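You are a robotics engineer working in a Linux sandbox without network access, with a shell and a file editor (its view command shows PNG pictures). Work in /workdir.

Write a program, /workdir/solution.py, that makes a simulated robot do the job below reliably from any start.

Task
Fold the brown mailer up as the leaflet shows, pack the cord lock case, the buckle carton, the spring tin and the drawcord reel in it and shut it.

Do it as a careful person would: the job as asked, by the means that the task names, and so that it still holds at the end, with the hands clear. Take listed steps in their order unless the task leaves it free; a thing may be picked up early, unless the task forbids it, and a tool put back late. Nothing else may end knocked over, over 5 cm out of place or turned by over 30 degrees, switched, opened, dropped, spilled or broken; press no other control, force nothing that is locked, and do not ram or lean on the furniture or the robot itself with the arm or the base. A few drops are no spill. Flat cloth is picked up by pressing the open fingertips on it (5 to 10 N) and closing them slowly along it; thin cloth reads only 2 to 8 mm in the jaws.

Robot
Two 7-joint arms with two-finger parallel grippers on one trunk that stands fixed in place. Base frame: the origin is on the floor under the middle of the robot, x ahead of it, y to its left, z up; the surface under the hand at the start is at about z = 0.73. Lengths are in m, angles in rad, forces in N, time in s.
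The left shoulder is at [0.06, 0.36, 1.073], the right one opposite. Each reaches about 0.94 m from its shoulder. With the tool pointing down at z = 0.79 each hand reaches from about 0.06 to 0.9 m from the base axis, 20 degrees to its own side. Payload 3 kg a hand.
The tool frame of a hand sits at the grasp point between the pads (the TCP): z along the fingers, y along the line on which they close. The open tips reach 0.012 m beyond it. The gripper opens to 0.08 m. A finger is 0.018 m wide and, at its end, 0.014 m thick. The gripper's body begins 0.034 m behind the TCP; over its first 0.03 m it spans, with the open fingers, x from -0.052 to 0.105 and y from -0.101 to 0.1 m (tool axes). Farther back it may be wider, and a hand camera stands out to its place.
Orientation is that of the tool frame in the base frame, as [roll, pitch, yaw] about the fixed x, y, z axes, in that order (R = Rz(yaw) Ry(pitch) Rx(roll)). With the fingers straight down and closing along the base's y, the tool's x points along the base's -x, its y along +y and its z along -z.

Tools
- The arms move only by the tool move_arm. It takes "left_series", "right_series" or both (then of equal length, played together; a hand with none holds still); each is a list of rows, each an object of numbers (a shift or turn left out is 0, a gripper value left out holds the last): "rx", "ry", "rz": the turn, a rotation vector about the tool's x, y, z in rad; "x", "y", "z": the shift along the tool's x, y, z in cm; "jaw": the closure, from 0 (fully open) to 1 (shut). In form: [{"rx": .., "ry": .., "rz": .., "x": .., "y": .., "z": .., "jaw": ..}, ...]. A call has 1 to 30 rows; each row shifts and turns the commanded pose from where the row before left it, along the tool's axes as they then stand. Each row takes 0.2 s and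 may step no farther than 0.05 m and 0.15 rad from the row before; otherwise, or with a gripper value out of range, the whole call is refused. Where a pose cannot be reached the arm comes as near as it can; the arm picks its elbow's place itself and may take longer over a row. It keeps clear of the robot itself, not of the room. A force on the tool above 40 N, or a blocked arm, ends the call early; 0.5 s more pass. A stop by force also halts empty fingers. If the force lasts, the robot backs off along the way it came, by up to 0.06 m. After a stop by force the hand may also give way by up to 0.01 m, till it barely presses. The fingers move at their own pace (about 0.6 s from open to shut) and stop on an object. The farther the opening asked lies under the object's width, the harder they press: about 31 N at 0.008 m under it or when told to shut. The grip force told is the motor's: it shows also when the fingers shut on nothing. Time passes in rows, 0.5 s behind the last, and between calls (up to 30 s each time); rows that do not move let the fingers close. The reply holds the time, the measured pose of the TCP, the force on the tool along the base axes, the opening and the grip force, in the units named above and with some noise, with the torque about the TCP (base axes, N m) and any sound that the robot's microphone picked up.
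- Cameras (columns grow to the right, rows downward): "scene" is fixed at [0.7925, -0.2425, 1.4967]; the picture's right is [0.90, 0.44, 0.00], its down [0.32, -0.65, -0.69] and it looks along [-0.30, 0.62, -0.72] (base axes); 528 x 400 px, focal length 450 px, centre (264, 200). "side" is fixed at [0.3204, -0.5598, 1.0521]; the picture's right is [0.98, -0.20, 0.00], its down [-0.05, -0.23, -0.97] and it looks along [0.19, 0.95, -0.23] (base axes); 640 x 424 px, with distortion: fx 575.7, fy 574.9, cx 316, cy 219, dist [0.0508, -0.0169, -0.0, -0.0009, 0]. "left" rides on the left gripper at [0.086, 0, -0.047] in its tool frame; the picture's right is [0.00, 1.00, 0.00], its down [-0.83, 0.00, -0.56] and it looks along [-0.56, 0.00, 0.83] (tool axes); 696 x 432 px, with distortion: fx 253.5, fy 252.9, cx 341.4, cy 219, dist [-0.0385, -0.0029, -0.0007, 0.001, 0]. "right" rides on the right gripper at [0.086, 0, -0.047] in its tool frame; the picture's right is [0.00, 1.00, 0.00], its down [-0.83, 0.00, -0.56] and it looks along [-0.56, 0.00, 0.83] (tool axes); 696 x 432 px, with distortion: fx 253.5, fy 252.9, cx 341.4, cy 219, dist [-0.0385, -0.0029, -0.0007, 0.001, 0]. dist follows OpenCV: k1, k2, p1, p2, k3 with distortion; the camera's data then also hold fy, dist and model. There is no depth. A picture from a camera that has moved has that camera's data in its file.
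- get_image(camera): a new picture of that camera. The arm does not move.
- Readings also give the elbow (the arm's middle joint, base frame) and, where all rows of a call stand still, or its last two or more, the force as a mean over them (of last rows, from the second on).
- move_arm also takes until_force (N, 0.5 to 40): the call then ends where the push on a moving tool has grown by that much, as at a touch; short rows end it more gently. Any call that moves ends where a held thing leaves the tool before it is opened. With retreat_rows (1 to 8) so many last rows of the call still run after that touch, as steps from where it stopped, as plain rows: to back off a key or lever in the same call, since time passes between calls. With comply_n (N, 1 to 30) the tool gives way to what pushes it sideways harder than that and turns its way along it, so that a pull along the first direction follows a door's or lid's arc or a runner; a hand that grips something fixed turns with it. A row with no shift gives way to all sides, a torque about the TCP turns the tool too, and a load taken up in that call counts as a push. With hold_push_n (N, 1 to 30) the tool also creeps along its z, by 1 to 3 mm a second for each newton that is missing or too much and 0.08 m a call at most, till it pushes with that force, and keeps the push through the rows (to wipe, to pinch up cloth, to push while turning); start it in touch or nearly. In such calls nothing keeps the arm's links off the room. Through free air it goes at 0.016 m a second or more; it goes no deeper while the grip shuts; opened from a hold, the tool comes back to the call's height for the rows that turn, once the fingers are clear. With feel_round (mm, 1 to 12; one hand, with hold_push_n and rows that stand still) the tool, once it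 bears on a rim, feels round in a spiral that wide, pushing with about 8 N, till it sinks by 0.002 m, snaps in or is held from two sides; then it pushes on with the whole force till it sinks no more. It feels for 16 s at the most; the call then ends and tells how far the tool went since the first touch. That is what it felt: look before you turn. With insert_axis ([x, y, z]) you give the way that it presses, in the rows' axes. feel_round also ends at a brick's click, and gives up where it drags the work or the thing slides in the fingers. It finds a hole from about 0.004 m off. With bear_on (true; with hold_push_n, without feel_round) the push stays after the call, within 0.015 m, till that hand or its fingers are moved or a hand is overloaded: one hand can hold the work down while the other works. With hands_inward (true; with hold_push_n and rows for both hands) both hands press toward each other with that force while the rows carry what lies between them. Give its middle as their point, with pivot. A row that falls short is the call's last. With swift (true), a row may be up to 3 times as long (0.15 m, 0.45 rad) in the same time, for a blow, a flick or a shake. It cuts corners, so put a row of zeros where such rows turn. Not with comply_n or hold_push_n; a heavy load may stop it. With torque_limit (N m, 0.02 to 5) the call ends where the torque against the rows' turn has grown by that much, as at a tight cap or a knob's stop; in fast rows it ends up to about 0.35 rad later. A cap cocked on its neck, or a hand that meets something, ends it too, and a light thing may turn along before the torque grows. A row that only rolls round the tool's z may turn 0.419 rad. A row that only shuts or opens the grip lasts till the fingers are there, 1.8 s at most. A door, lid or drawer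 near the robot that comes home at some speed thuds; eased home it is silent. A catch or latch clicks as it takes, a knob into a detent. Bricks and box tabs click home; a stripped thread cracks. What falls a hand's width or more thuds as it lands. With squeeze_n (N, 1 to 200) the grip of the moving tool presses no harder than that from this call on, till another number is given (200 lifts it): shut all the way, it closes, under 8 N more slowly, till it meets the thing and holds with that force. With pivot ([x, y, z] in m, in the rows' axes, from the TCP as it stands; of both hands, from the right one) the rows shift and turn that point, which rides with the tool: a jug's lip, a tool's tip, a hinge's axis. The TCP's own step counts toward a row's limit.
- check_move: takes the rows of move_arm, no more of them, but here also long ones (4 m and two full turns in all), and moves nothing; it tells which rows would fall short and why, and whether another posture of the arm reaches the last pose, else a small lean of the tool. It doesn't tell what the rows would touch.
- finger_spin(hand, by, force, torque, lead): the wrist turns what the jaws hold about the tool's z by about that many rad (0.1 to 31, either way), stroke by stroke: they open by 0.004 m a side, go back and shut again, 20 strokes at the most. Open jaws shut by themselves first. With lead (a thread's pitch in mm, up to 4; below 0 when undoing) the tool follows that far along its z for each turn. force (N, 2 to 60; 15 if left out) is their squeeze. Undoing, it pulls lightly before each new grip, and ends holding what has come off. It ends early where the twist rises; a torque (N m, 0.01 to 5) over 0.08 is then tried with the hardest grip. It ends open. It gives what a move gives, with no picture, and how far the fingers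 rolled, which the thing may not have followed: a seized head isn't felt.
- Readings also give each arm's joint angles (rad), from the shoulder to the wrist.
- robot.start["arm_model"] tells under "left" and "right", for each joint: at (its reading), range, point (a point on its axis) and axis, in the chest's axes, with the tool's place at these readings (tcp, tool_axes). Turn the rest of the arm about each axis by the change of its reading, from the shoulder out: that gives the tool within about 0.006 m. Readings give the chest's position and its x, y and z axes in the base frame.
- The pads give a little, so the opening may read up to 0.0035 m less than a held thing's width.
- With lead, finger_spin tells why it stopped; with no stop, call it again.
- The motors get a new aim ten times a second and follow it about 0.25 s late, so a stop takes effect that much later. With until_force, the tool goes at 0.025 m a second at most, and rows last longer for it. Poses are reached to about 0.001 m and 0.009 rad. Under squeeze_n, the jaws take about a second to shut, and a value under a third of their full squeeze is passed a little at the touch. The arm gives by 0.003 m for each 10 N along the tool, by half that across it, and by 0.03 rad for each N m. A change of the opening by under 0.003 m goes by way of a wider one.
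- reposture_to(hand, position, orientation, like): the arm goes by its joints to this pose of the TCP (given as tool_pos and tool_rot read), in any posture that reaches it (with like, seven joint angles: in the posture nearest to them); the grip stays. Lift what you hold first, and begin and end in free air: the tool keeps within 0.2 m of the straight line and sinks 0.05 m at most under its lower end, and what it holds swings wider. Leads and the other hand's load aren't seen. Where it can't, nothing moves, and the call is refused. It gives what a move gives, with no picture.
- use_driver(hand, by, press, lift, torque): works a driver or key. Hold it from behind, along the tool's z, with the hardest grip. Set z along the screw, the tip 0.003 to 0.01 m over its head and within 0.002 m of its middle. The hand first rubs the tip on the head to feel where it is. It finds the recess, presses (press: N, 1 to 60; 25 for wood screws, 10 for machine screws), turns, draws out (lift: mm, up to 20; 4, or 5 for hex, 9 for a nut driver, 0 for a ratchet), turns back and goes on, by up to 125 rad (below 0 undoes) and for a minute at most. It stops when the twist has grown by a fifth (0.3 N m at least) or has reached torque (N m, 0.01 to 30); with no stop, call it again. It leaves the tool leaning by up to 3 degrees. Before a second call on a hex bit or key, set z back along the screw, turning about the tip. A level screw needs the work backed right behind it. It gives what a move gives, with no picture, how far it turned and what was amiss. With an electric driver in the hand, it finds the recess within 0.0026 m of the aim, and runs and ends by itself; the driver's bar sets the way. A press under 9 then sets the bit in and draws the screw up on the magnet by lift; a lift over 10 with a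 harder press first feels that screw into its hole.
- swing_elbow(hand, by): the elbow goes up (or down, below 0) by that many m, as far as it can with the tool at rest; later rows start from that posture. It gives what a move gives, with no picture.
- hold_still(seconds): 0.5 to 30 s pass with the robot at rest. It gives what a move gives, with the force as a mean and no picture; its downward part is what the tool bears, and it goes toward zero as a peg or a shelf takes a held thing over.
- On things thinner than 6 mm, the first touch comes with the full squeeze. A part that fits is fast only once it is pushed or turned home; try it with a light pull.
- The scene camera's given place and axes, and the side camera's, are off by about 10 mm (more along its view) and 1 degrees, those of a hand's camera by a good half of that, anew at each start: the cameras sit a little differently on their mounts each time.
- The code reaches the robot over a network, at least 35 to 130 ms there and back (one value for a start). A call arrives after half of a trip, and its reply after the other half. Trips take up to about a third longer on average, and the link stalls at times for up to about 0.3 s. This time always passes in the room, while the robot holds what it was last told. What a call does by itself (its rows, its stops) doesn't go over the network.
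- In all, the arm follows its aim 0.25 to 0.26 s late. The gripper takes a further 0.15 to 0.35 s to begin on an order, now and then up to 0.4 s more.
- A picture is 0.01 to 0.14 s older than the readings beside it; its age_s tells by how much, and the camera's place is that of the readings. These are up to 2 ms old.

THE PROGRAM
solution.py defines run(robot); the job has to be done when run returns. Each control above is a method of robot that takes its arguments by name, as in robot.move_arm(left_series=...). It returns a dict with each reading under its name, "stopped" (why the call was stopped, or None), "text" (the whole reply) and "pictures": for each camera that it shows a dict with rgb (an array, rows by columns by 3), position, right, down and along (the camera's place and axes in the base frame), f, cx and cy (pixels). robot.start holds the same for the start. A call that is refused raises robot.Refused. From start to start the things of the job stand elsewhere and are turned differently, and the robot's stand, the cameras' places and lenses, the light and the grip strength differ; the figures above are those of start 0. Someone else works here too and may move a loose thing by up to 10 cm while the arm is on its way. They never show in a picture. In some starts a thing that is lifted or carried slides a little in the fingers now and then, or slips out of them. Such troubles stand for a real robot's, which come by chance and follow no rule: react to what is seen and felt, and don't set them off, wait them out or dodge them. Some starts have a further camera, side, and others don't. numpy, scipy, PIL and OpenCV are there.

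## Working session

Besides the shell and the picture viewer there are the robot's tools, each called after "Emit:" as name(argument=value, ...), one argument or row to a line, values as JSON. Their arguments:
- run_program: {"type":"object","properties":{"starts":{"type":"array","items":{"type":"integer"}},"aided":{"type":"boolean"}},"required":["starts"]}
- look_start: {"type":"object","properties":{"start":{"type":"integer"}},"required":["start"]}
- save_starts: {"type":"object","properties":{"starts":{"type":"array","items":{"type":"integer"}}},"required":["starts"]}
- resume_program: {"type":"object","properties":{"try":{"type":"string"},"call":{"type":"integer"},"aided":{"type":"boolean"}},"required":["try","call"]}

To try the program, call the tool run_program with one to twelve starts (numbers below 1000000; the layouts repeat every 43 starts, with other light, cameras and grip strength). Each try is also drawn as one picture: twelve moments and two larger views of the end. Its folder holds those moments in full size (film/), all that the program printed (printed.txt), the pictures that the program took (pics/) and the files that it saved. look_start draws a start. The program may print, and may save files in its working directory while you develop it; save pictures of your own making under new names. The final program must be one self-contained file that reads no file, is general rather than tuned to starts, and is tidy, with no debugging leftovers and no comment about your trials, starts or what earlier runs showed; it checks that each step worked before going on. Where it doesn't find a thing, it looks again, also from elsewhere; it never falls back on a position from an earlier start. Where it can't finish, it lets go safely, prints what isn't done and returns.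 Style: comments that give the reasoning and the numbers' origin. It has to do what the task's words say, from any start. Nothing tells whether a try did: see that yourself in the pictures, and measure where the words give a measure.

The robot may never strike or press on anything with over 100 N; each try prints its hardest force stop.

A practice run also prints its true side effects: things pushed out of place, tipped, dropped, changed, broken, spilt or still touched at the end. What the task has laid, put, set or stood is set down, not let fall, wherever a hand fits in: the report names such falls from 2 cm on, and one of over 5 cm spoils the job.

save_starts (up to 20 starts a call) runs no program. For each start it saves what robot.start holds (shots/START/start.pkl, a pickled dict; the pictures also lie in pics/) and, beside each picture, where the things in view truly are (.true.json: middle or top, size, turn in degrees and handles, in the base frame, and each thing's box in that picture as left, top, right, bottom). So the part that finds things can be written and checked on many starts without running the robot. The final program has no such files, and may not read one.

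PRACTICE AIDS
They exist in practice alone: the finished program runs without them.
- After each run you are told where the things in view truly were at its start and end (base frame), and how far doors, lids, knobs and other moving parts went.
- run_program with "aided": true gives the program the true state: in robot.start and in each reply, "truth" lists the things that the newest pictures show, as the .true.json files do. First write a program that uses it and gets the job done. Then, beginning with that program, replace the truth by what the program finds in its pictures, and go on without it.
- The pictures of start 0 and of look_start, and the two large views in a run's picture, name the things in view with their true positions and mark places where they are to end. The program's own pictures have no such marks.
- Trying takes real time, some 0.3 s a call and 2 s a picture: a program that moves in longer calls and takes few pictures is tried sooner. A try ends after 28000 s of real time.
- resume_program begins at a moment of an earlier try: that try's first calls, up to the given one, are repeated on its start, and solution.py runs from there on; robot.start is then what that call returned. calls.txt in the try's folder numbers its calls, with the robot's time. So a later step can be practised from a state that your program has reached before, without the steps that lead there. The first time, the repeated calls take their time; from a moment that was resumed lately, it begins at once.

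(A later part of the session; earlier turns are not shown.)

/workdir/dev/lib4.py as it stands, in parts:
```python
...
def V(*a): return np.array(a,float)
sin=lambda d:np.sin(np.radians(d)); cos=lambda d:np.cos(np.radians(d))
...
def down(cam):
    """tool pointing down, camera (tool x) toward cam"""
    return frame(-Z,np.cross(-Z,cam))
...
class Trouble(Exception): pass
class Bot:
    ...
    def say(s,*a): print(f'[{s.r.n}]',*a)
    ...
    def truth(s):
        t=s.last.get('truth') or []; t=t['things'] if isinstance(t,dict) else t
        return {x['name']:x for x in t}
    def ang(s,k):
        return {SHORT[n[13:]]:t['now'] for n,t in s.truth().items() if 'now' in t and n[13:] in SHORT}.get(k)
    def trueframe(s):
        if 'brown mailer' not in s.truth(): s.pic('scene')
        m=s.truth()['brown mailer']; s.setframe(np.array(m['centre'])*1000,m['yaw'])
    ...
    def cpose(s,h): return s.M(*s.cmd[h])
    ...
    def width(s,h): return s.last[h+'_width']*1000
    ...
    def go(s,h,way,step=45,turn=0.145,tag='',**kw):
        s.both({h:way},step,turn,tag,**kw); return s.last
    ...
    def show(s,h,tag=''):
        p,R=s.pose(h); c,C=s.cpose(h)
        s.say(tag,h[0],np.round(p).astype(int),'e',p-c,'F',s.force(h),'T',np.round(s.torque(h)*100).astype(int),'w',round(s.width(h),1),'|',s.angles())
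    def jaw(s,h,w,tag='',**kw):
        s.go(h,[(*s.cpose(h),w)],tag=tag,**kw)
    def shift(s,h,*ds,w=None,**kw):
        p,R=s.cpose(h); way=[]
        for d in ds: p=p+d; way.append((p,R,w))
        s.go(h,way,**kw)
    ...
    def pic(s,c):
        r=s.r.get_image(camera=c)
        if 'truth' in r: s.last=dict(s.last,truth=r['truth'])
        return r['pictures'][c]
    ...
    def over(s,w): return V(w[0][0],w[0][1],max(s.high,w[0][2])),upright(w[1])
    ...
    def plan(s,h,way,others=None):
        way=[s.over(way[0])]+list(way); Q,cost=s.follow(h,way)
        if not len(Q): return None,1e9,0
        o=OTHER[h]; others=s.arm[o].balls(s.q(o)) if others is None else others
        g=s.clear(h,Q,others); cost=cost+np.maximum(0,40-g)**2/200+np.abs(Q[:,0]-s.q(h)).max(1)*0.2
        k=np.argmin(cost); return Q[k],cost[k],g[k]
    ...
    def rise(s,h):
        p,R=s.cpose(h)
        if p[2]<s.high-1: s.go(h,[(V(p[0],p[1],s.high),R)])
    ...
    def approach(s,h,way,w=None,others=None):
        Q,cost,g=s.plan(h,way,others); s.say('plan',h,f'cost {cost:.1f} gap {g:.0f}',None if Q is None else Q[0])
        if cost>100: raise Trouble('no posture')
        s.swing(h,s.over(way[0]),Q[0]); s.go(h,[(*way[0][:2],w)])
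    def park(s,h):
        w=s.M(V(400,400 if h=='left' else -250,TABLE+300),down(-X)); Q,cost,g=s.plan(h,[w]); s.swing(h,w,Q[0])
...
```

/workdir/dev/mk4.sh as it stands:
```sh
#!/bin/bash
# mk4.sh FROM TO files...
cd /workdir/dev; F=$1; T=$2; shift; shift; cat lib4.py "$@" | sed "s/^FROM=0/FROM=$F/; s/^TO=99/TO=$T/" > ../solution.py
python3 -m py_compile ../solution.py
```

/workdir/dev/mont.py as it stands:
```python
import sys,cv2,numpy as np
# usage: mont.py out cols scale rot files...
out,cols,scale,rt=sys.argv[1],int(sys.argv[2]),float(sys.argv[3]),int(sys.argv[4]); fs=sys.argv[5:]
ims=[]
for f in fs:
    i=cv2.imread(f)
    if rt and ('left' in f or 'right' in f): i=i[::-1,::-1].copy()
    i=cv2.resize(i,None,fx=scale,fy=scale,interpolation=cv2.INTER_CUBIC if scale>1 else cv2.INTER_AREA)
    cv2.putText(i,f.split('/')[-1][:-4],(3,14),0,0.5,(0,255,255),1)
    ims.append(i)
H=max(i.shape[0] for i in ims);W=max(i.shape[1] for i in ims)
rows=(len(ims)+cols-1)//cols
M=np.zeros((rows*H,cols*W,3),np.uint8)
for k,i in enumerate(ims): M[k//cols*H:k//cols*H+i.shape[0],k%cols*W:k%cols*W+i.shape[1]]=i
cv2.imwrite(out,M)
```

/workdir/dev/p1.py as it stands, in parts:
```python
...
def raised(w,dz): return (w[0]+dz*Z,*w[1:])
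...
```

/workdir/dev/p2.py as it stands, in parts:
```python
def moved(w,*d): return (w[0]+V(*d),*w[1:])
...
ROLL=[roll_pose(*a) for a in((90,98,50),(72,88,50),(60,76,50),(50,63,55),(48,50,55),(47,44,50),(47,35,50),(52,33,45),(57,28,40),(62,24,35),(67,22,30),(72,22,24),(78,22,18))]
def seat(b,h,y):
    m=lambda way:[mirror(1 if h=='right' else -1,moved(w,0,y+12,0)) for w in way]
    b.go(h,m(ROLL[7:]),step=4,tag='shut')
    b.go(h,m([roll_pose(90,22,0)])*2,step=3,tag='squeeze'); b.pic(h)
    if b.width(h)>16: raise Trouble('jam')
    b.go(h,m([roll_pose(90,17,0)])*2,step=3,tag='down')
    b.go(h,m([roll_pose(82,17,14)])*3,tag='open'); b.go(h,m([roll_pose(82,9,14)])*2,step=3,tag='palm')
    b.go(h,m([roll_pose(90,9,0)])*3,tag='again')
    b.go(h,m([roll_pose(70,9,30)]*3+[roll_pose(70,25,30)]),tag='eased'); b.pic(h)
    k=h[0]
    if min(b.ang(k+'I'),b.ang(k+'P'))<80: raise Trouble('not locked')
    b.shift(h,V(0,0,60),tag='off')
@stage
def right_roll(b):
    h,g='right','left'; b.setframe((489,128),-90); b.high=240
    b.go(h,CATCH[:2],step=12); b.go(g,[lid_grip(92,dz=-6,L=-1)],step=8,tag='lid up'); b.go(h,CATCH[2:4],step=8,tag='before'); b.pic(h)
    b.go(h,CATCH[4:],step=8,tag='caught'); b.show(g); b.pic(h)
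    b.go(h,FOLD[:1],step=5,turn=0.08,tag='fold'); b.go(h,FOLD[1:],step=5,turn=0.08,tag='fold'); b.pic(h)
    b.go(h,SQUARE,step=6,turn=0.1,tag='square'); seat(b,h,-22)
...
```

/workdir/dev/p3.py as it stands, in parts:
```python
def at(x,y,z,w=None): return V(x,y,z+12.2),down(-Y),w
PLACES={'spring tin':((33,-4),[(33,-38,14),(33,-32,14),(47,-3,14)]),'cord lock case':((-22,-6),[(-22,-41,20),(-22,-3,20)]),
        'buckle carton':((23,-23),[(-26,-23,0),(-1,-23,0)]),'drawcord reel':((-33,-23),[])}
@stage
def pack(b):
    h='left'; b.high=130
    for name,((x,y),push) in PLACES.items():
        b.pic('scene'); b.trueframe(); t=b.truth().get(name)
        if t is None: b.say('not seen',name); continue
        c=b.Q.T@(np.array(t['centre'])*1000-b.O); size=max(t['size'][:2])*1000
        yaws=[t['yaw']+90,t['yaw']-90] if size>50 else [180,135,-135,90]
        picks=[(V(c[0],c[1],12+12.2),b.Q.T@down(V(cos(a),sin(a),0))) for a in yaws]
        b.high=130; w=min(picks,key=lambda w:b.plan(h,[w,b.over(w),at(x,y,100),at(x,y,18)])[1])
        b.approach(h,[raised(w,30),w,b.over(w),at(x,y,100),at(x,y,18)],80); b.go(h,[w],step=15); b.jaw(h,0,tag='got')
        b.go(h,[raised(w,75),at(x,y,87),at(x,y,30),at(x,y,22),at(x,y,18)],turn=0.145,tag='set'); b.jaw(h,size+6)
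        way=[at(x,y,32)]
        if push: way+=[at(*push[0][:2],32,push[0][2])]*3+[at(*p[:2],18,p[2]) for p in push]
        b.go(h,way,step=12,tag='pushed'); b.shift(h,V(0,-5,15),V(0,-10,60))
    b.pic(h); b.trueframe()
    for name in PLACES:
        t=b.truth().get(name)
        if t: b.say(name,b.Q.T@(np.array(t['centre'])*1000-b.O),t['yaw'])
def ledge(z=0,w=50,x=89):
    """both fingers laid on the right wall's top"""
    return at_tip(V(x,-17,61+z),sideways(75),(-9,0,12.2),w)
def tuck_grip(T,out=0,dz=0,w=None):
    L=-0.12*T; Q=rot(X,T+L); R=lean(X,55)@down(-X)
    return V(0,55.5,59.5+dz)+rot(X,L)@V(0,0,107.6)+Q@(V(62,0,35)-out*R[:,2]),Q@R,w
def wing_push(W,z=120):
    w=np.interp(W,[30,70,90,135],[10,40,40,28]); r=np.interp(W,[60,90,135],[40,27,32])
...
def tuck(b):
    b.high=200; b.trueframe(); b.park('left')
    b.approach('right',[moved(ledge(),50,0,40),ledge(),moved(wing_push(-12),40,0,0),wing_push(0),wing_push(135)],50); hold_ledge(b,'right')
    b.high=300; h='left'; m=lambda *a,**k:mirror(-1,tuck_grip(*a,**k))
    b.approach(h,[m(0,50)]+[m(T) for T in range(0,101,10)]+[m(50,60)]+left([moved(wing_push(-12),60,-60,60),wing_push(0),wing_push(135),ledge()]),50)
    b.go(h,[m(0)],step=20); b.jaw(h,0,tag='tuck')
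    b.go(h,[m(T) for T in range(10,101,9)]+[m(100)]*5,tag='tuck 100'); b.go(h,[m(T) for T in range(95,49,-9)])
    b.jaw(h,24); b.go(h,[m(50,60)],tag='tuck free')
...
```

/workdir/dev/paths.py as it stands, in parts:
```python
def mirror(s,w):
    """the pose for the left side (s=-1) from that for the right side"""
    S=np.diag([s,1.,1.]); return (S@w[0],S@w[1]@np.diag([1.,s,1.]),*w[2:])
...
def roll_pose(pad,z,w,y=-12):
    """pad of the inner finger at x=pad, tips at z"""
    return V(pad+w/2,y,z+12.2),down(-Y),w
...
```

Emit:
resume_program(
  try="runs/036_start0",
  call=110,
  aided=true,
)

```text
start 0: the program ran to its end; ended at 277 s after 20 calls; force stops 0; side effects: sample box lid is still touched; sample box flap is still touched; sample box left dust is still touched; sample box right inner is still touched; picture: runs/038_start0/film.png
truly, at the start (base frame, m): brown mailer middle [0.448, 0.131, 0.731], turned -64.0 degrees; cord lock case middle [0.448, 0.426, 0.741], turned 75.0 degrees; brown mailer inside top [0.451, 0.133, 0.733], turned -64.0 degrees; buckle carton middle [0.6, 0.409, 0.74], turned -19.0 degrees; spring tin middle [0.742, 0.546, 0.74], turned 11.0 degrees; drawcord reel middle [0.36, 0.527, 0.74], turned 147.0 degrees; brown mailer right outer wall middle [0.501, 0.021, 0.731], turned to -0.0 degrees (shut 90.0, open 0.0); brown mailer right wall top middle [0.515, -0.008, 0.731], turned to 0.0 degrees (shut 90.0, open 0.0); brown mailer right front ear middle [0.422, -0.008, 0.731], turned to -0.0 degrees (shut 90.0, open 0.0); brown mailer right back ear middle [0.572, 0.065, 0.731], turned to 0.0 degrees (shut 90.0, open 0.0); brown mailer right inner wall middle [0.529, -0.037, 0.731], turned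 to 0.0 degrees (shut 90.0, open 0.0); brown mailer front wall middle [0.372, 0.095, 0.731], turned to 0.0 degrees (shut 90.0, open 0.0); brown mailer back wall middle [0.524, 0.168, 0.731], turned to -0.0 degrees (shut 90.0, open 0.0); brown mailer right lid wing middle [0.644, 0.112, 0.731], turned to 0.0 degrees (shut 90.0, open 0.0); brown mailer lid middle [0.598, 0.204, 0.731], turned to -0.0 degrees (shut 90.0, open 0.0); liner ring middle [0.475, -0.165, 0.75], turned -90.0 degrees
truly, at the end (base frame, m): brown mailer middle [0.488, 0.126, 0.731], turned -90.0 degrees; cord lock case middle [0.448, 0.426, 0.741], turned 75.0 degrees; brown mailer inside top [0.492, 0.126, 0.733], turned -90.0 degrees; buckle carton middle [0.6, 0.409, 0.74], turned -19.0 degrees; spring tin middle [0.742, 0.546, 0.74], turned 11.0 degrees; drawcord reel middle [0.36, 0.527, 0.74], turned 147.0 degrees; brown mailer right front ear middle [0.453, 0.036, 0.763], turned to 89.1 degrees (shut 90.0, open 0.0); brown mailer right inner wall middle [0.489, 0.051, 0.767], turned to 84.7 degrees (shut 90.0, open 0.0); brown mailer right outer wall middle [0.489, 0.032, 0.761], turned to 88.3 degrees (shut 90.0, open 0.0); brown mailer right wall top middle [0.489, 0.034, 0.791], turned to 69.4 degrees (shut 90.0, open 0.0); brown mailer left lid wing middle [0.542, 0.23, 0.844], turned to -0.3 degrees (shut 90.0, open 0.0); brown mailer right back ear middle [0.52, 0.036, 0.759], turned to 89.4 degrees (shut 90.0, open 0.0); brown mailer tuck flap middle [0.539, 0.126, 0.923], turned to 0.8 degrees (shut 90.0, open 0.0); brown mailer lid middle [0.542, 0.126, 0.843], turned to 2.1 degrees (shut 90.0, open 0.0); brown mailer front wall middle [0.428, 0.126, 0.76], turned to 81.4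 degrees (shut 90.0, open 0.0); brown mailer right lid wing middle [0.546, 0.023, 0.844], turned to -7.4 degrees (shut 90.0, open 0.0)
truly, parts that move: brown mailer right outer wall turns from 90 (shut) to 0 (open) degrees: -0 at the start, -0 to 92.8 on the way, 88.3 at the end; brown mailer right wall top turns from 90 (shut) to 0 (open) degrees: 0 at the start, 0 to 98.9 on the way, 69.4 at the end; brown mailer right front ear turns from 90 (shut) to 0 (open) degrees: -0 at the start, -0 to 98.5 on the way, 89.1 at the end; brown mailer right back ear turns from 90 (shut) to 0 (open) degrees: 0 at the start, 0 to 102.9 on the way, 89.4 at the end; brown mailer right inner wall turns from 90 (shut) to 0 (open) degrees: 0 at the start, 0 to 109.7 on the way, 84.7 at the end; brown mailer front wall turns from 90 (shut) to 0 (open) degrees: 0 at the start, 0 to 87.8 on the way, 81.4 at the end; brown mailer back wall turns from 90 (shut) to 0 (open) degrees: -0 at the start, -0 to 89.6 on the way, 89.6 at the end; brown mailer right lid wing turns from 90 (shut) to 0 (open) degrees: 0 at the start, -7.4 to 0 on the way, -7.4 at the end
[0] === stage 8 right_roll t=253 real 0
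[2] lid up l [-75  52 159] e [-1.5  0.4  6. ] F [-5.2  1.7 12.3] T [ 19 -22 -13] w 2.7 | F=65 lW=1 L=5 rbe=90 rfe=91 rI=10 rW=-7 rO=90 rP=14 T=1 M(-1,-2,2) y-90 t0
[3] before r [ 81 -67  74] e [0.1 0.2 0.8] F [ 2.  -0.5  2.3] T [ 7  5 -7] w 66.1 | F=65 lW=1 L=5 rbe=90 rfe=98 rI=14 rW=-7 rO=90 rP=55 T=1 M(-1,-2,1) y-90 t0
[5] caught r [ 82 -35  75] e [ 1.  -1.4  1.9] F [ 0.5 -3.2  2.9] T [-3  2  0] w 66.3 | F=88 L=4 rbe=90 rfe=90 rI=9 rW=-7 rO=90 rP=57 T=1 M(-0,-2,1) y-90 t0
[5]  l [-75  52 159] e [-1.3 -0.   6. ] F [-3.9  0.6 12. ] T [ 13 -10  -1] w 2.7 | F=88 L=4 rbe=90 rfe=90 rI=9 rW=-7 rO=90 rP=57 T=1 M(-0,-2,1) y-90 t0
[7] fold r [ 78 -35  70] e [ 1.  -0.8  0.3] F [ 2.5 -3.4  1.1] T [ 1 -1  4] w 64.7 | F=87 L=3 rbe=90 rfe=90 rI=10 rW=-7 rO=90 rP=74 T=1 M(-0,-1,2) y-90 t0
[8] fold r [ 75 -39  59] e [ 0.8 -0.9  2.2] F [ 1.6 -0.8  3.6] T [ 6 -1 -1] w 56.4 | F=86 L=3 rbe=90 rfe=90 rI=11 rW=-7 rO=90 rP=98 T=1 M(-0,-1,1) y-89 t0
[10] square r [ 72 -22  49] e [-0.2 -0.3  1.8] F [-1.4 -0.4  1.3] T [0 7 1] w 49.7 | B=89 F=86 L=3 rbe=90 rfe=90 rI=21 rO=90 rP=99 T=1 M(1,-1,1) y-89 t0
[11] shut r [ 87 -22  34] e [-0.3 -0.2  0.2] F [-3.4  1.4  0.6] T [ 3 41 11] w 21.8 | F=85 L=3 rbe=89 rfe=89 rI=67 rW=-7 rO=89 rP=95 T=1 M(2,-1,2) y-89 t0
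[12] squeeze r [ 93 -22  36] e [ 2.6 -0.2  2.2] F [ 5.1 -5.5  8.6] T [10 -4 -3] w 9.2 | F=82 L=2 rbe=90 rfe=90 rI=110 rW=-7 rO=90 rP=70 T=1 M(2,-1,1) y-90 t0
[14] down r [ 92 -22  36] e [ 2.3 -0.2  7.1] F [ 7.8 -7.4 21.1] T [-5 -7 10] w 9.1 | F=82 L=2 rbe=90 rfe=90 rI=110 rW=-7 rO=90 rP=70 T=1 M(2,-1,1) y-90 t0
[15] open r [ 90 -23  29] e [ 0.7 -0.8 -0.4] F [ 2.3 -0.2  3.4] T [6 5 0] w 14.7 | B=90 F=82 L=2 rbe=90 rfe=90 rI=103 rO=90 rP=71 T=1 M(2,-1,1) y-90 t0
[16] palm r [ 89 -23  28] e [ 0.4 -0.5  7.2] F [ 7.7 -6.2 20.1] T [20  1  3] w 15.4 | B=90 F=82 L=2 rbe=90 rfe=90 rI=101 rO=90 rP=72 T=1 M(2,-1,1) y-90 t0
[17] again r [ 90 -22  28] e [ 0.5 -0.3  7.3] F [ 6.4 -8.  18.4] T [65 -6  2] w 12.9 | F=82 L=2 rbe=90 rfe=90 rI=104 rW=-7 rO=90 rP=71 T=1 M(2,-1,1) y-90 t0
[18] eased r [ 85 -22  37] e [-0.2 -0.3 -0.1] F [-1.3  0.3  0.1] T [ 1 -1  3] w 30.2 | F=81 L=2 rbe=89 rfe=89 rI=85 rW=-7 rO=88 rP=69 T=1 M(2,-1,1) y-90 t0
[19] TROUBLE not locked
[20] === end t=277 real 96 B=90 F=81 L=2 rbe=89 rfe=89 rI=85 rW=-7 rO=88 rP=69 T=1 M(2,-1,1) y-90 t0
```

```bash
cd /workdir; ls runs/038_start0/pics; cat runs/038_start0/calls.txt | tail -25; python3 dev/mont.py /tmp/m.png 2 1 0 $(ls runs/038_start0/pics/*right.png | tail -5) $(ls runs/038_start0/pics/*side.png | tail -1)
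```

```text
147_right.json
147_right.png
149_right.json
149_right.png
153_right.json
153_right.png
157_right.json
157_right.png
164_right.json
164_right.png
165_side.json
165_side.png
106 242.2 s reposture_to
107 243.7 s move_arm
108 245.3 s move_arm
109 248.3 s move_arm
110 253.1 s move_arm
111 255.1 s move_arm
112 256.7 s move_arm
113 258.1 s move_arm
114 258.1 s get_image
115 259.8 s move_arm
116 259.8 s get_image
117 261.5 s move_arm
118 263.3 s move_arm
119 263.3 s get_image
120 266.6 s move_arm
121 269.2 s move_arm
122 270.8 s move_arm
123 270.9 s get_image
124 272.1 s move_arm
125 273.3 s move_arm
126 274.6 s move_arm
127 275.8 s move_arm
128 277.2 s move_arm
129 277.2 s get_image
130 277.3 s get_image
```

View /tmp/m.png

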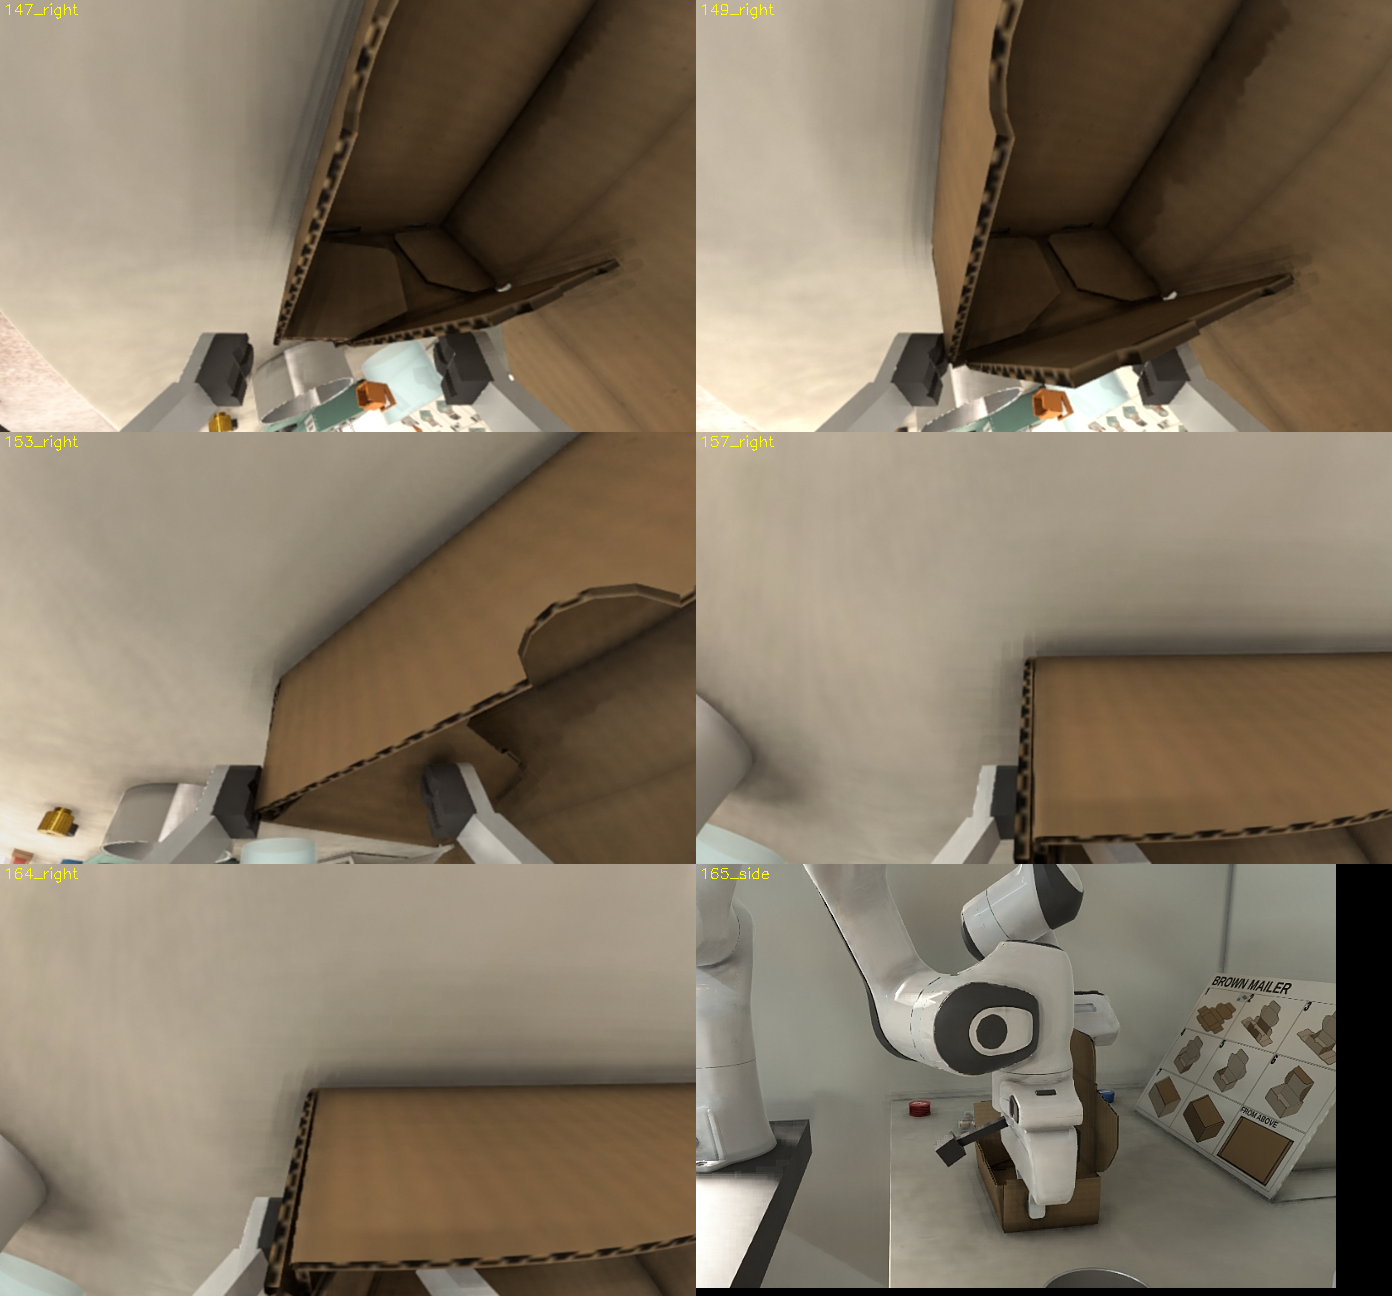

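```bash
cd /workdir/dev; python3 - <<'E'
s=open('p2.py').read()
a=s.index('def seat('); z=s.index('@stage\ndef right_roll')
s=s[:a]+'''def seat(b,h,y):
    m=lambda way:[mirror(1 if h=='right' else -1,moved(w,0,y+12,0)) for w in way]
    k=h[0]; rp=lambda z,w,x=90:(V(x,-12,z+12.2),down(-Y),w)
    b.go(h,m(ROLL[7:]),step=4,tag='shut')
    for w in (9,7,4):
        b.go(h,m([rp(20,14,88)])*2,tag='14')
        b.go(h,m([rp(20,0)])*3,step=3,tag='squeeze')
        if b.width(h)>16: raise Trouble('jam')
        b.go(h,m([rp(20,w)])*3,tag=f'light {w}')
        b.go(h,m([rp(12,w)]),step=3,tag='palm 12'); b.go(h,m([rp(9,w)])*2,step=3,tag='palm 9')
        b.go(h,m([rp(9,14)])*3,tag='open')
        b.go(h,m([roll_pose(70,9,30)]*2+[roll_pose(70,25,30)]),tag='eased')
        if min(b.ang(k+'I'),b.ang(k+'P'))>80: break
    else: raise Trouble('not locked')
    b.pic(h); b.shift(h,V(0,0,60),tag='off')
'''+s[z:]
s=s.replace("tag='before'); b.pic(h)","tag='before')").replace("b.show(g); b.pic(h)","b.show(g)").replace("tag='fold'); b.pic(h)","tag='fold')")
open('p2.py','w').write(s)
E
./mk4.sh 8 13 paths.py p1.py p2.py p3.py
```

```text
(no output)
```

Emit:
resume_program(
  try="runs/036_start0",
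  call=110,
  aided=true,
)

```text
start 0: the program ran to its end; ended at 352 s after 58 calls; force stops 3, the hardest at 44 N; side effects: sample springs is still touched; sample box left side is still touched; picture: runs/039_start0/film.png
truly, at the start (base frame, m): brown mailer middle [0.448, 0.131, 0.731], turned -64.0 degrees; cord lock case middle [0.448, 0.426, 0.741], turned 75.0 degrees; brown mailer inside top [0.451, 0.133, 0.733], turned -64.0 degrees; buckle carton middle [0.6, 0.409, 0.74], turned -19.0 degrees; spring tin middle [0.742, 0.546, 0.74], turned 11.0 degrees; drawcord reel middle [0.36, 0.527, 0.74], turned 147.0 degrees; brown mailer right outer wall middle [0.501, 0.021, 0.731], turned to -0.0 degrees (shut 90.0, open 0.0); brown mailer right wall top middle [0.515, -0.008, 0.731], turned to 0.0 degrees (shut 90.0, open 0.0); brown mailer right front ear middle [0.422, -0.008, 0.731], turned to -0.0 degrees (shut 90.0, open 0.0); brown mailer right back ear middle [0.572, 0.065, 0.731], turned to 0.0 degrees (shut 90.0, open 0.0); brown mailer right inner wall middle [0.529, -0.037, 0.731], turned to 0.0 degrees (shut 90.0, open 0.0); brown mailer front wall middle [0.372, 0.095, 0.731], turned to 0.0 degrees (shut 90.0, open 0.0); brown mailer back wall middle [0.524, 0.168, 0.731], turned to -0.0 degrees (shut 90.0, open 0.0); brown mailer right lid wing middle [0.644, 0.112, 0.731], turned to 0.0 degrees (shut 90.0, open 0.0); brown mailer lid middle [0.598, 0.204, 0.731], turned to -0.0 degrees (shut 90.0, open 0.0); liner ring middle [0.475, -0.165, 0.75], turned -90.0 degrees
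truly, at the end (base frame, m): brown mailer middle [0.532, -0.059, 0.788], turned -54.0 degrees; cord lock case middle [0.448, 0.426, 0.741], turned 75.0 degrees; brown mailer inside top [0.534, -0.058, 0.784], turned -54.0 degrees; buckle carton middle [0.6, 0.409, 0.74], turned -19.0 degrees; spring tin middle [0.495, 0.081, 0.792], turned -35.0 degrees; drawcord reel middle [0.36, 0.527, 0.74], turned 147.0 degrees; brown mailer left wall top middle [0.526, 0.049, 0.787], turned to 89.1 degrees (shut 90.0, open 0.0); brown mailer left outer wall middle [0.5, 0.034, 0.787], turned to 89.5 degrees (shut 90.0, open 0.0); brown mailer left front ear middle [0.501, 0.031, 0.818], turned to 89.5 degrees (shut 90.0, open 0.0); brown mailer left inner wall middle [0.505, 0.029, 0.787], turned to 90.2 degrees (shut 90.0, open 0.0); brown mailer left lid wing middle [0.562, 0.091, 0.733], turned to 0.4 degrees (shut 90.0, open 0.0); brown mailer front wall middle [0.555, -0.041, 0.843], turned to 90.5 degrees (shut 90.0, open 0.0); brown mailer back wall middle [0.556, -0.042, 0.733], turned to 90.3 degrees (shut 90.0, open 0.0); brown mailer lid middle [0.623, 0.007, 0.734], turned to 0.7 degrees (shut 90.0, open 0.0); brown mailer tuck flap middle [0.687, 0.055, 0.735], turned to 0.5 degrees (shut 90.0, open 0.0); brown mailer right inner wall middle [0.608, -0.11, 0.789], turned to 97.9 degrees (shut 90.0, open 0.0)
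truly, parts that move: brown mailer right outer wall turns from 90 (shut) to 0 (open) degrees: -0 at the start, -0 to 93 on the way, 89.6 at the end; brown mailer right wall top turns from 90 (shut) to 0 (open) degrees: 0 at the start, 0 to 98.5 on the way, 81.2 at the end; brown mailer right front ear turns from 90 (shut) to 0 (open) degrees: -0 at the start, -0 to 98.7 on the way, 89.5 at the end; brown mailer right back ear turns from 90 (shut) to 0 (open) degrees: 0 at the start, 0 to 103.2 on the way, 89.5 at the end; brown mailer right inner wall turns from 90 (shut) to 0 (open) degrees: 0 at the start, 0 to 109.3 on the way, 97.9 at the end; brown mailer front wall turns from 90 (shut) to 0 (open) degrees: 0 at the start, 0 to 90.5 on the way, 90.5 at the end; brown mailer back wall turns from 90 (shut) to 0 (open) degrees: -0 at the start, -0 to 90.3 on the way, 90.3 at the end; brown mailer right lid wing turns from 90 (shut) to 0 (open) degrees: 0 at the start, -7.4 to 0 on the way, -7.4 at the end
0. ] T [-3  1  1] w 9.4 | F=90 lbe=90 lfe=90 lI=102 lO=90 lP=78 rfe=90 rI=98 rO=90 rP=81 M(1,1,1) y-90 t0
[38] NOTE ['heard: click, click']
[38] palm 12 l [-89 -12  28] e [0.7 0.4 3.4] F [0.6 0.5 6.9] T [2 0 2] w 9.4 | F=90 lbe=90 lfe=90 lI=97 lO=90 lP=83 rfe=90 rI=98 rO=90 rP=81 M(1,1,1) y-90 t0
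[39] palm 9 l [-89 -11  28] e [0.7 0.6 6.3] F [ 0.4 -3.  15.2] T [ 9 -1  0] w 9.4 | F=90 lbe=90 lfe=90 lI=96 lO=90 lP=84 rfe=90 rI=98 rO=90 rP=81 M(1,1,1) y-90 t0
[40] open l [-89 -11  28] e [0.7 0.6 6.5] F [-0.4  0.  -0.5] T [-3  0 -4] w 13.3 | F=90 lbe=90 lfe=90 lI=95 lO=90 lP=84 rfe=90 rI=98 rO=90 rP=81 M(1,1,1) y-90 t0
[41] eased l [-84 -12  36] e [ 0.5 -0.4 -1. ] F [-0.6 -0.2  0.2] T [ 4 -2  2] w 29.5 | F=90 lbe=90 lfe=90 lI=90 lO=90 lP=89 rfe=90 rI=98 rO=90 rP=81 M(1,1,1) y-90 t0
[43] off l [-84 -13  98] e [ 0.7 -0.9  0.6] F [ 0.1 -0.6 -0.2] T [ 0 -2 -2] w 29.5 | F=90 lfe=90 lI=90 lO=90 lP=89 rfe=90 rI=98 rO=90 rP=81 M(1,1,2) y-90 t0
[48] === stage 10 pack t=337 real 296
[49] plan left cost 0.5 gap 187 [-0.1  0.7 -0.2  1.5  0.2  0.9  0.4]
[54] got l [-426  253   24] e [-1.4  1.1 -0.6] F [-0.6 -0.4  0. ] T [ 2 -1  0] w 39.7 | lbe=90 lfe=90 lI=90 lO=90 lP=89 rfe=90 M(-5,66,58) y-91 t90
[55] STOP stopped in row 17 (left hand): the force on the tool passed its limit at 44 N (the reading
[55] stop l [38  1 77] e [0. 0. 0.] F [ 0.2 -0.3  2.2] T [ 4 -6 -3] w 39.7 | B=90 F=90 lbe=90 lfe=90 lI=90 lO=90 lP=89 L=1 M(178,40,57) y-53 t90
[55] stop r [372 -90 300] e [0. 0. 0.] F [ 0.4 -0.2  0.6] T [-2  3  0] w 39.8 | B=90 F=90 lbe=90 lfe=90 lI=90 lO=90 lP=89 L=1 M(178,40,57) y-53 t90
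[56] STOP stopped in row 2 (left hand): the force on the tool passed its limit at 40 N (the readings
[56] stop l [39  3 76] e [0. 0. 0.] F [-0.2  0.4  1.8] T [ 1 -5  3] w 39.7 | B=90 F=90 lbe=90 lfe=90 lI=90 lO=90 lP=89 L=1 M(179,42,57) y-53 t90
[56] stop r [372 -90 300] e [0. 0. 0.] F [ 1.  -0.  -0.5] T [ 4  2 -1] w 39.8 | B=90 F=90 lbe=90 lfe=90 lI=90 lO=90 lP=89 L=1 M(179,42,57) y-53 t90
[57] STOP stopped in row 2 (left hand): the force on the tool passed its limit at 40 N (the readings
[57] stop l [39  5 75] e [0. 0. 0.] F [-0.7 -0.1  2.4] T [-1 -7  3] w 39.7 | B=90 F=90 lbe=90 lfe=90 lI=90 lO=90 lP=89 L=1 M(180,42,58) y-54 t90
[57] stop r [372 -90 300] e [0. 0. 0.] F [ 0.4  0.3 -0.5] T [-1  3 -3] w 39.8 | B=90 F=90 lbe=90 lfe=90 lI=90 lO=90 lP=89 L=1 M(180,42,58) y-54 t90
[57] TROUBLE stopped
[58] === end t=351 real 324 B=90 F=90 lbe=90 lfe=90 lI=90 lO=90 lP=89 L=1 M(180,42,58) y-54 t90
```

```bash
cd /workdir; head -48 runs/039_start0/printed.txt | cut -c1-220; tail -50 runs/039_start0/calls.txt | paste - - - -
```

```text
[0] === stage 8 right_roll t=253 real 0
[2] lid up l [-75  53 159] e [-1.5  0.9  6. ] F [-4.8  2.3 12.6] T [ 23 -13 -10] w 2.7 | F=65 lW=1 L=5 rbe=90 rfe=91 rI=11 rW=-7 rO=90 rP=14 T=1 M(-0,-3,2) y-90 t0
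[3] before r [ 81 -67  73] e [-0.1 -0.1  0.5] F [1.4 0.5 2.8] T [ 8  4 -7] w 66.2 | F=65 lW=1 L=5 rbe=90 rfe=99 rI=13 rW=-7 rO=90 rP=56 T=1 M(-0,-3,1) y-90 t0
[4] caught r [ 82 -35  74] e [ 1.3 -1.1  1.5] F [ 2.1 -3.7  2.3] T [-3 -1  2] w 66.6 | F=88 L=3 rbe=90 rfe=90 rI=9 rW=-7 rO=90 rP=57 T=1 M(-0,-2,2) y-90 t0
[4]  l [-75  52 159] e [-1.2 -0.   5.9] F [-3.5  1.5 10.4] T [15 -5  2] w 2.7 | F=88 L=3 rbe=90 rfe=90 rI=9 rW=-7 rO=90 rP=57 T=1 M(-0,-2,2) y-90 t0
[5] fold r [ 78 -35  70] e [ 1.1 -0.5  0.4] F [ 2.5 -1.9  1.5] T [3 2 3] w 65.0 | F=87 L=3 rbe=90 rfe=90 rI=10 rW=-7 rO=90 rP=72 T=1 M(-0,-1,1) y-89 t0
[6] fold r [ 75 -38  59] e [ 0.7 -0.3  2.3] F [ 0.8 -1.   3.9] T [ 5  1 -4] w 56.5 | F=85 L=3 rbe=90 rfe=90 rI=13 rW=-7 rO=90 rP=97 T=1 M(1,-0,1) y-89 t0
[7] square r [ 72 -23  48] e [ 0.4 -1.   1.2] F [-0.6 -1.   1.7] T [3 3 1] w 50.9 | B=89 F=86 L=2 rbe=90 rfe=90 rI=22 rO=90 rP=98 T=1 M(1,-0,1) y-89 t0
[8] shut r [ 86 -22  36] e [-1.   0.1  1.6] F [-2.7 -0.1  2.7] T [-10  29   5] w 21.7 | F=85 L=2 rbe=89 rfe=89 rI=66 rW=-7 rO=89 rP=96 T=1 M(1,-0,1) y-89 t0
[9] 14 r [ 87 -22  36] e [-1.1  0.3  3.9] F [-1.8 -0.5  8.4] T [-2 49  6] w 19.1 | F=84 L=2 rbe=90 rfe=89 rI=77 rW=-7 rO=89 rP=87 T=1 M(1,-0,1) y-89 t0
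[10] squeeze r [ 88 -22  36] e [-1.8  0.2  4.1] F [-0.9 -1.6 11.7] T [-4 45 -1] w 15.8 | F=83 L=2 rbe=90 rfe=90 rI=93 rW=-7 rO=90 rP=76 T=1 M(1,-0,1) y-89 t0
[11] light 9 r [ 91 -22  37] e [ 1.  -0.2  5. ] F [ 1.  -0.9  0.4] T [-2 -8 -2] w 9.9 | F=82 L=2 rbe=90 rfe=90 rI=109 rW=-7 rO=90 rP=69 T=1 M(1,-0,1) y-90 t0
[12] palm 12 r [ 91 -21  28] e [1.2 0.7 4.1] F [ 5.6 -2.6 10.2] T [ 1 -1 10] w 9.7 | F=83 L=2 rbe=90 rfe=90 rI=104 rW=-7 rO=90 rP=76 T=1 M(1,-0,1) y-90 t0
[13] palm 9 r [ 91 -21  28] e [1.  0.9 6.6] F [ 6.  -1.3 14. ] T [  5 -13   7] w 9.9 | F=83 L=2 rbe=90 rfe=90 rI=101 rW=-7 rO=90 rP=79 T=1 M(1,-0,1) y-90 t0
[14] open r [ 91 -22  28] e [1.2 0.5 6.9] F [0.5 0.2 0.3] T [-1  2  1] w 14.6 | F=83 L=2 rbe=90 rfe=89 rI=100 rW=-7 rO=90 rP=79 T=1 M(1,-0,1) y-90 t0
[15] NOTE ['heard: click, click']
[15] eased r [ 86 -23  37] e [ 0.6 -1.  -0.2] F [-0.2  0.1  0. ] T [ 0 -3 -3] w 30.6 | F=83 L=2 rbe=90 rfe=90 rI=98 rW=-7 rO=90 rP=81 T=1 M(1,-0,1) y-90 t0
[17] off r [ 85 -23  96] e [-0.2 -1.2 -1. ] F [-0.9  0.5  0.7] T [-1  2 -4] w 30.6 | F=83 L=2 rbe=90 rfe=90 rI=98 rW=-7 rO=90 rP=81 T=1 M(1,-1,1) y-90 t0
[17] === stage 9 left_roll t=282 real 105
[17] plan right cost 0.9 gap 79 [ 1.4  0.1 -0.6  2.1  0.1  1.  -0.8]
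[19] posture differs [ 1.3  0.1 -0.5  2.1  0.1  1.  -0.8] [ 1.4  0.1 -0.6  2.1  0.1  1.  -0.8]
[22] pinch r [ 62 -56  51] e [-0.5 -0.3 -0.3] F [-1.1 -2.3 -0.3] T [15 -1 19] w 2.9 | B=90 F=89 L=2 rbe=90 rfe=90 rI=98 rO=90 rP=81 T=1 M(2,-0,2) y-89 t0
[23] press r [ 62 -56  50] e [-0.5 -0.1  2.3] F [-2.2 -1.5  5.9] T [11 12 26] w 2.8 | B=90 F=89 L=2 rbe=90 rfe=90 rI=98 rO=90 rP=81 T=1 M(2,-0,1) y-89 t0
[26] let go l [-122   55  209] e [ 1.9 -0.7  0.4] F [ 0.7 -0.4  0.3] T [-2 -2 -1] w 60.7 | B=90 F=90 rbe=90 rfe=90 rI=98 rW=-7 rO=90 rP=81 T=1 M(3,1,1) y-90 t0
[26] plan left cost 5.7 gap 9 [-0.3 -0.4  0.3  2.6  0.2  1.  -1.7]
[31] turn l [-112  -11  103] e [-0.2  0.5 -0.6] F [-2.   0.4  0.6] T [ 1 -1 -3] w 0.0 | F=90 lfe=89 lI=2 lO=87 lP=3 rfe=90 rI=98 rO=90 rP=81 M(1,1,2) y-90 t0
[32] over l [-77 -12  76] e [ 0.8 -0.5  0.4] F [-0.6 -0.5  1.5] T [ 0 -2  1] w 54.6 | F=90 lbe=90 lfe=90 lI=10 lO=90 lP=78 rfe=90 rI=98 rO=90 rP=81 M(2,1,1) y-90 t0
[33] in l [-71 -12  49] e [ 0.8 -0.3  1.4] F [ 0.1 -0.6  1.5] T [ 1 -8 -3] w 49.7 | F=90 lbe=90 lfe=90 lI=23 lO=89 lP=99 rfe=90 rI=98 rO=90 rP=81 M(2,1,1) y-90 t0
[34] shut l [-85 -12  36] e [ 2.  -0.2  1.8] F [ 5.7 -0.9  0.8] T [-13 -35  -9] w 21.7 | F=90 lbe=89 lfe=89 lI=63 lO=89 lP=97 rfe=90 rI=98 rO=90 rP=81 M(0,1,2) y-90 t0
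[35] 14 l [-86 -12  37] e [2.1 0.2 4.4] F [ 4.1 -2.5 10.7] T [ -8 -60   2] w 19.2 | F=90 lbe=89 lfe=89 lI=76 lO=89 lP=89 rfe=90 rI=98 rO=90 rP=81 M(0,1,1) y-90 t0
[36] squeeze l [-88 -12  37] e [1.9 0.3 5. ] F [ 3.2  0.5 10.3] T [ -7 -49  -2] w 14.7 | F=90 lbe=90 lfe=90 lI=96 lO=90 lP=74 rfe=90 rI=98 rO=90 rP=81 M(0,1,1) y-90 t0
[37] light 9 l [-89 -12  36] e [ 0.9 -0.3  4.2] F [-0.  -1.1  0. ] T [-3  1  1] w 9.4 | F=90 lbe=90 lfe=90 lI=102 lO=90 lP=78 rfe=90 rI=98 rO=90 rP=81 M(1,1,1) y-90 t0
[38] NOTE ['heard: click, click']
[38] palm 12 l [-89 -12  28] e [0.7 0.4 3.4] F [0.6 0.5 6.9] T [2 0 2] w 9.4 | F=90 lbe=90 lfe=90 lI=97 lO=90 lP=83 rfe=90 rI=98 rO=90 rP=81 M(1,1,1) y-90 t0
[39] palm 9 l [-89 -11  28] e [0.7 0.6 6.3] F [ 0.4 -3.  15.2] T [ 9 -1  0] w 9.4 | F=90 lbe=90 lfe=90 lI=96 lO=90 lP=84 rfe=90 rI=98 rO=90 rP=81 M(1,1,1) y-90 t0
[40] open l [-89 -11  28] e [0.7 0.6 6.5] F [-0.4  0.  -0.5] T [-3  0 -4] w 13.3 | F=90 lbe=90 lfe=90 lI=95 lO=90 lP=84 rfe=90 rI=98 rO=90 rP=81 M(1,1,1) y-90 t0
[41] eased l [-84 -12  36] e [ 0.5 -0.4 -1. ] F [-0.6 -0.2  0.2] T [ 4 -2  2] w 29.5 | F=90 lbe=90 lfe=90 lI=90 lO=90 lP=89 rfe=90 rI=98 rO=90 rP=81 M(1,1,1) y-90 t0
[43] off l [-84 -13  98] e [ 0.7 -0.9  0.6] F [ 0.1 -0.6 -0.2] T [ 0 -2 -2] w 29.5 | F=90 lfe=90 lI=90 lO=90 lP=89 rfe=90 rI=98 rO=90 rP=81 M(1,1,2) y-90 t0
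[48] === stage 10 pack t=337 real 296
[49] plan left cost 0.5 gap 187 [-0.1  0.7 -0.2  1.5  0.2  0.9  0.4]
[54] got l [-426  253   24] e [-1.4  1.1 -0.6] F [-0.6 -0.4  0. ] T [ 2 -1  0] w 39.7 | lbe=90 lfe=90 lI=90 lO=90 lP=89 rfe=90 M(-5,66,58) y-91 t90
[55] STOP stopped in row 17 (left hand): the force on the tool passed its limit at 44 N (the reading
[55] stop l [38  1 77] e [0. 0. 0.] F [ 0.2 -0.3  2.2] T [ 4 -6 -3] w 39.7 | B=90 F=90 lbe=90 lfe=90 lI=90 lO=90 lP=89 L=1 M(178,40,57) y-53 t90
[55] stop r [372 -90 300] e [0. 0. 0.] F [ 0.4 -0.2  0.6] T [-2  3  0] w 39.8 | B=90 F=90 lbe=90 lfe=90 lI=90 lO=90 lP=89 L=1 M(178,40,57) y-53 t90
[56] STOP stopped in row 2 (left hand): the force on the tool passed its limit at 40 N (the readings
[56] stop l [39  3 76] e [0. 0. 0.] F [-0.2  0.4  1.8] T [ 1 -5  3] w 39.7 | B=90 F=90 lbe=90 lfe=90 lI=90 lO=90 lP=89 L=1 M(179,42,57) y-53 t90
[56] stop r [372 -90 300] e [0. 0. 0.] F [ 1.  -0.  -0.5] T [ 4  2 -1] w 39.8 | B=90 F=90 lbe=90 lfe=90 lI=90 lO=90 lP=89 L=1 M(179,42,57) y-53 t90
[57] STOP stopped in row 2 (left hand): the force on the tool passed its limit at 40 N (the readings
119 270.3 s move_arm	120 272.0 s move_arm	121 274.9 s move_arm	122 276.1 s move_arm
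123 277.1 s move_arm	124 279.3 s move_arm	125 280.5 s move_arm	126 280.5 s get_image
127 281.6 s move_arm	128 283.2 s move_arm	129 286.0 s reposture_to	130 287.7 s move_arm
131 289.3 s move_arm	132 290.9 s move_arm	133 292.1 s move_arm	134 292.9 s move_arm
135 294.1 s move_arm	136 295.1 s move_arm	137 296.4 s move_arm	138 300.8 s reposture_to
139 302.4 s move_arm	140 309.0 s move_arm	141 310.1 s move_arm	142 313.6 s move_arm
143 315.5 s move_arm	144 317.7 s move_arm	145 319.3 s move_arm	146 321.0 s move_arm
147 323.6 s move_arm	148 324.8 s move_arm	149 325.8 s move_arm	150 327.6 s move_arm
151 328.8 s move_arm	152 328.9 s get_image	153 329.9 s move_arm	154 330.6 s move_arm
155 332.2 s move_arm	156 333.2 s move_arm	157 334.6 s move_arm	158 337.4 s reposture_to
159 337.4 s get_image	160 338.6 s move_arm	161 341.1 s reposture_to	162 342.6 s move_arm
163 343.6 s move_arm	164 345.7 s move_arm	165 349.6 s move_arm	166 350.5 s move_arm
167 351.4 s move_arm	168 351.5 s get_image		
```

View /workdir/runs/039_start0/film.png

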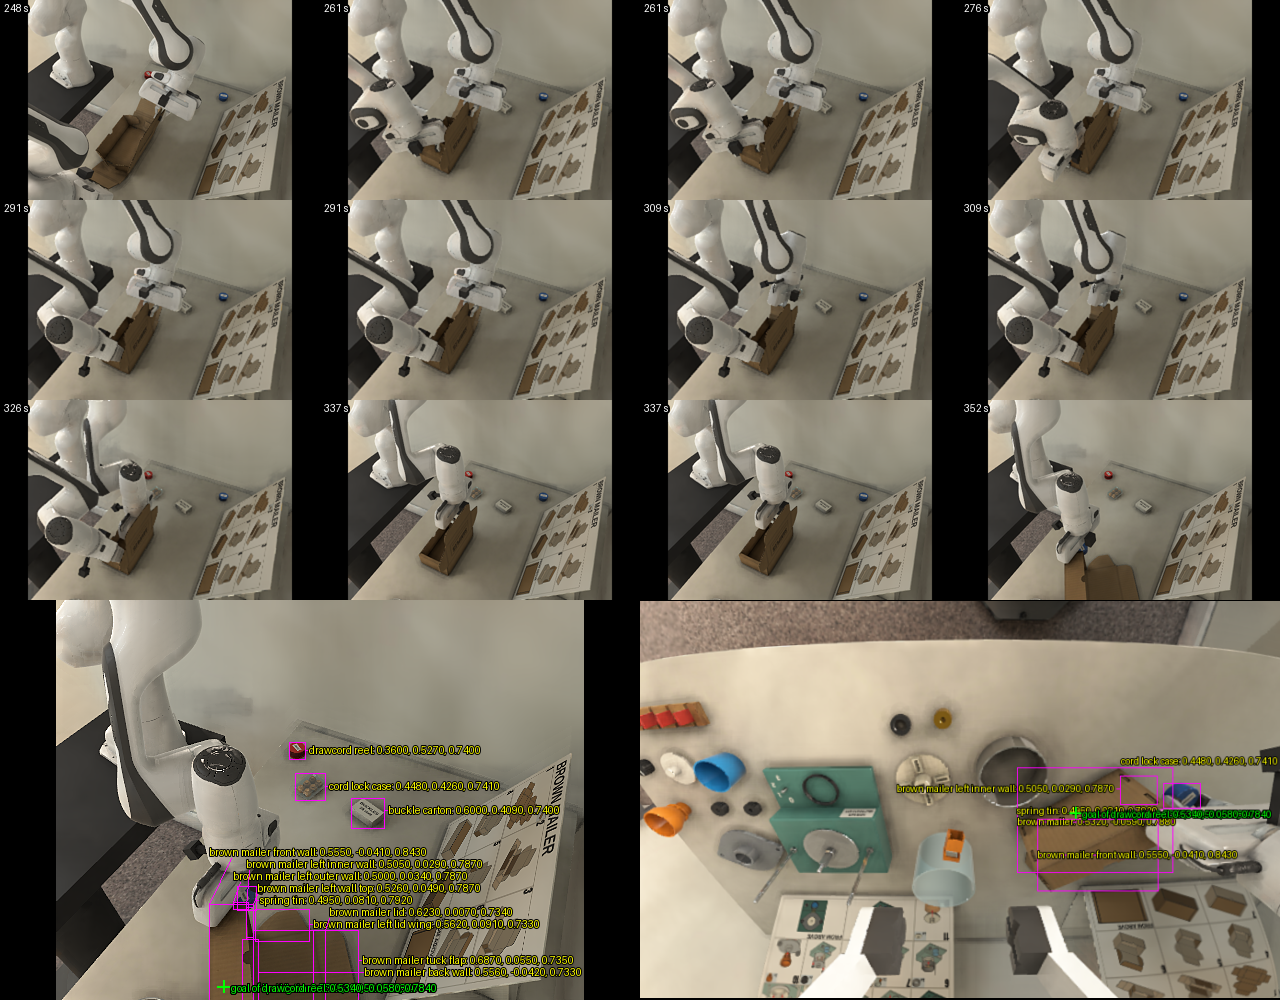

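```bash
cd /workdir/dev; python3 - <<'E'
s=open('p3.py').read()
a=s.index('@stage\ndef pack'); z=s.index('def ledge(')
s=s[:a]+'''@stage
def pack(b):
    h='left'; b.high=255
    b.trueframe(); p,R=b.cpose(h); b.go(h,[(V(p[0],-25,p[2]+20),R)])
    for name,((x,y),push) in PLACES.items():
        b.rise(h); b.pic('scene'); b.trueframe(); t=b.truth().get(name)
        if t is None: b.pic(h); t=b.truth().get(name)
        if t is None: b.say('not seen',name); continue
        c=b.Q.T@(np.array(t['centre'])*1000-b.O); size=max(t['size'][:2])*1000
        yaws=[t['yaw']+90,t['yaw']-90] if size>50 else [180,135,-135,90]
        picks=[(V(c[0],c[1],12+12.2),b.Q.T@down(V(cos(a),sin(a),0))) for a in yaws]
        into=[at(x,-22,243),at(x,-22,75),at(x,y,66),at(x,y,30),at(x,y,22),at(x,y,18)]
        w=min(picks,key=lambda w:b.plan(h,[w,b.over(w)]+into)[1])
        b.approach(h,[raised(w,30),w,b.over(w)]+into,80); b.go(h,[w],step=15); b.jaw(h,0,tag='got')
        b.go(h,[b.over(w)]+into,turn=0.145,tag='set'); b.jaw(h,size+6)
        way=[at(x,y,32)]
        if push: way+=[at(*push[0][:2],32,push[0][2])]*3+[at(*p[:2],18,p[2]) for p in push]
        b.go(h,way,step=12,tag='pushed'); p,R=b.cpose(h); b.go(h,[(p+V(0,-3,15),R),(V(p[0],-22,90),R)])
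        b.trueframe(); t=b.truth().get(name)
        if t: b.say(name,b.Q.T@(np.array(t['centre'])*1000-b.O),t['yaw'])
    b.pic(h); b.trueframe()
    for name in PLACES:
        t=b.truth().get(name)
        if t: b.say(name,b.Q.T@(np.array(t['centre'])*1000-b.O),t['yaw'])
'''+s[z:]
s=s.replace("b.high=200; b.trueframe(); b.park('left')","b.high=260; b.trueframe(); b.park('left')")
open('p3.py','w').write(s)
E
./mk4.sh 10 13 paths.py p1.py p2.py p3.py
```

```text
(no output)
```

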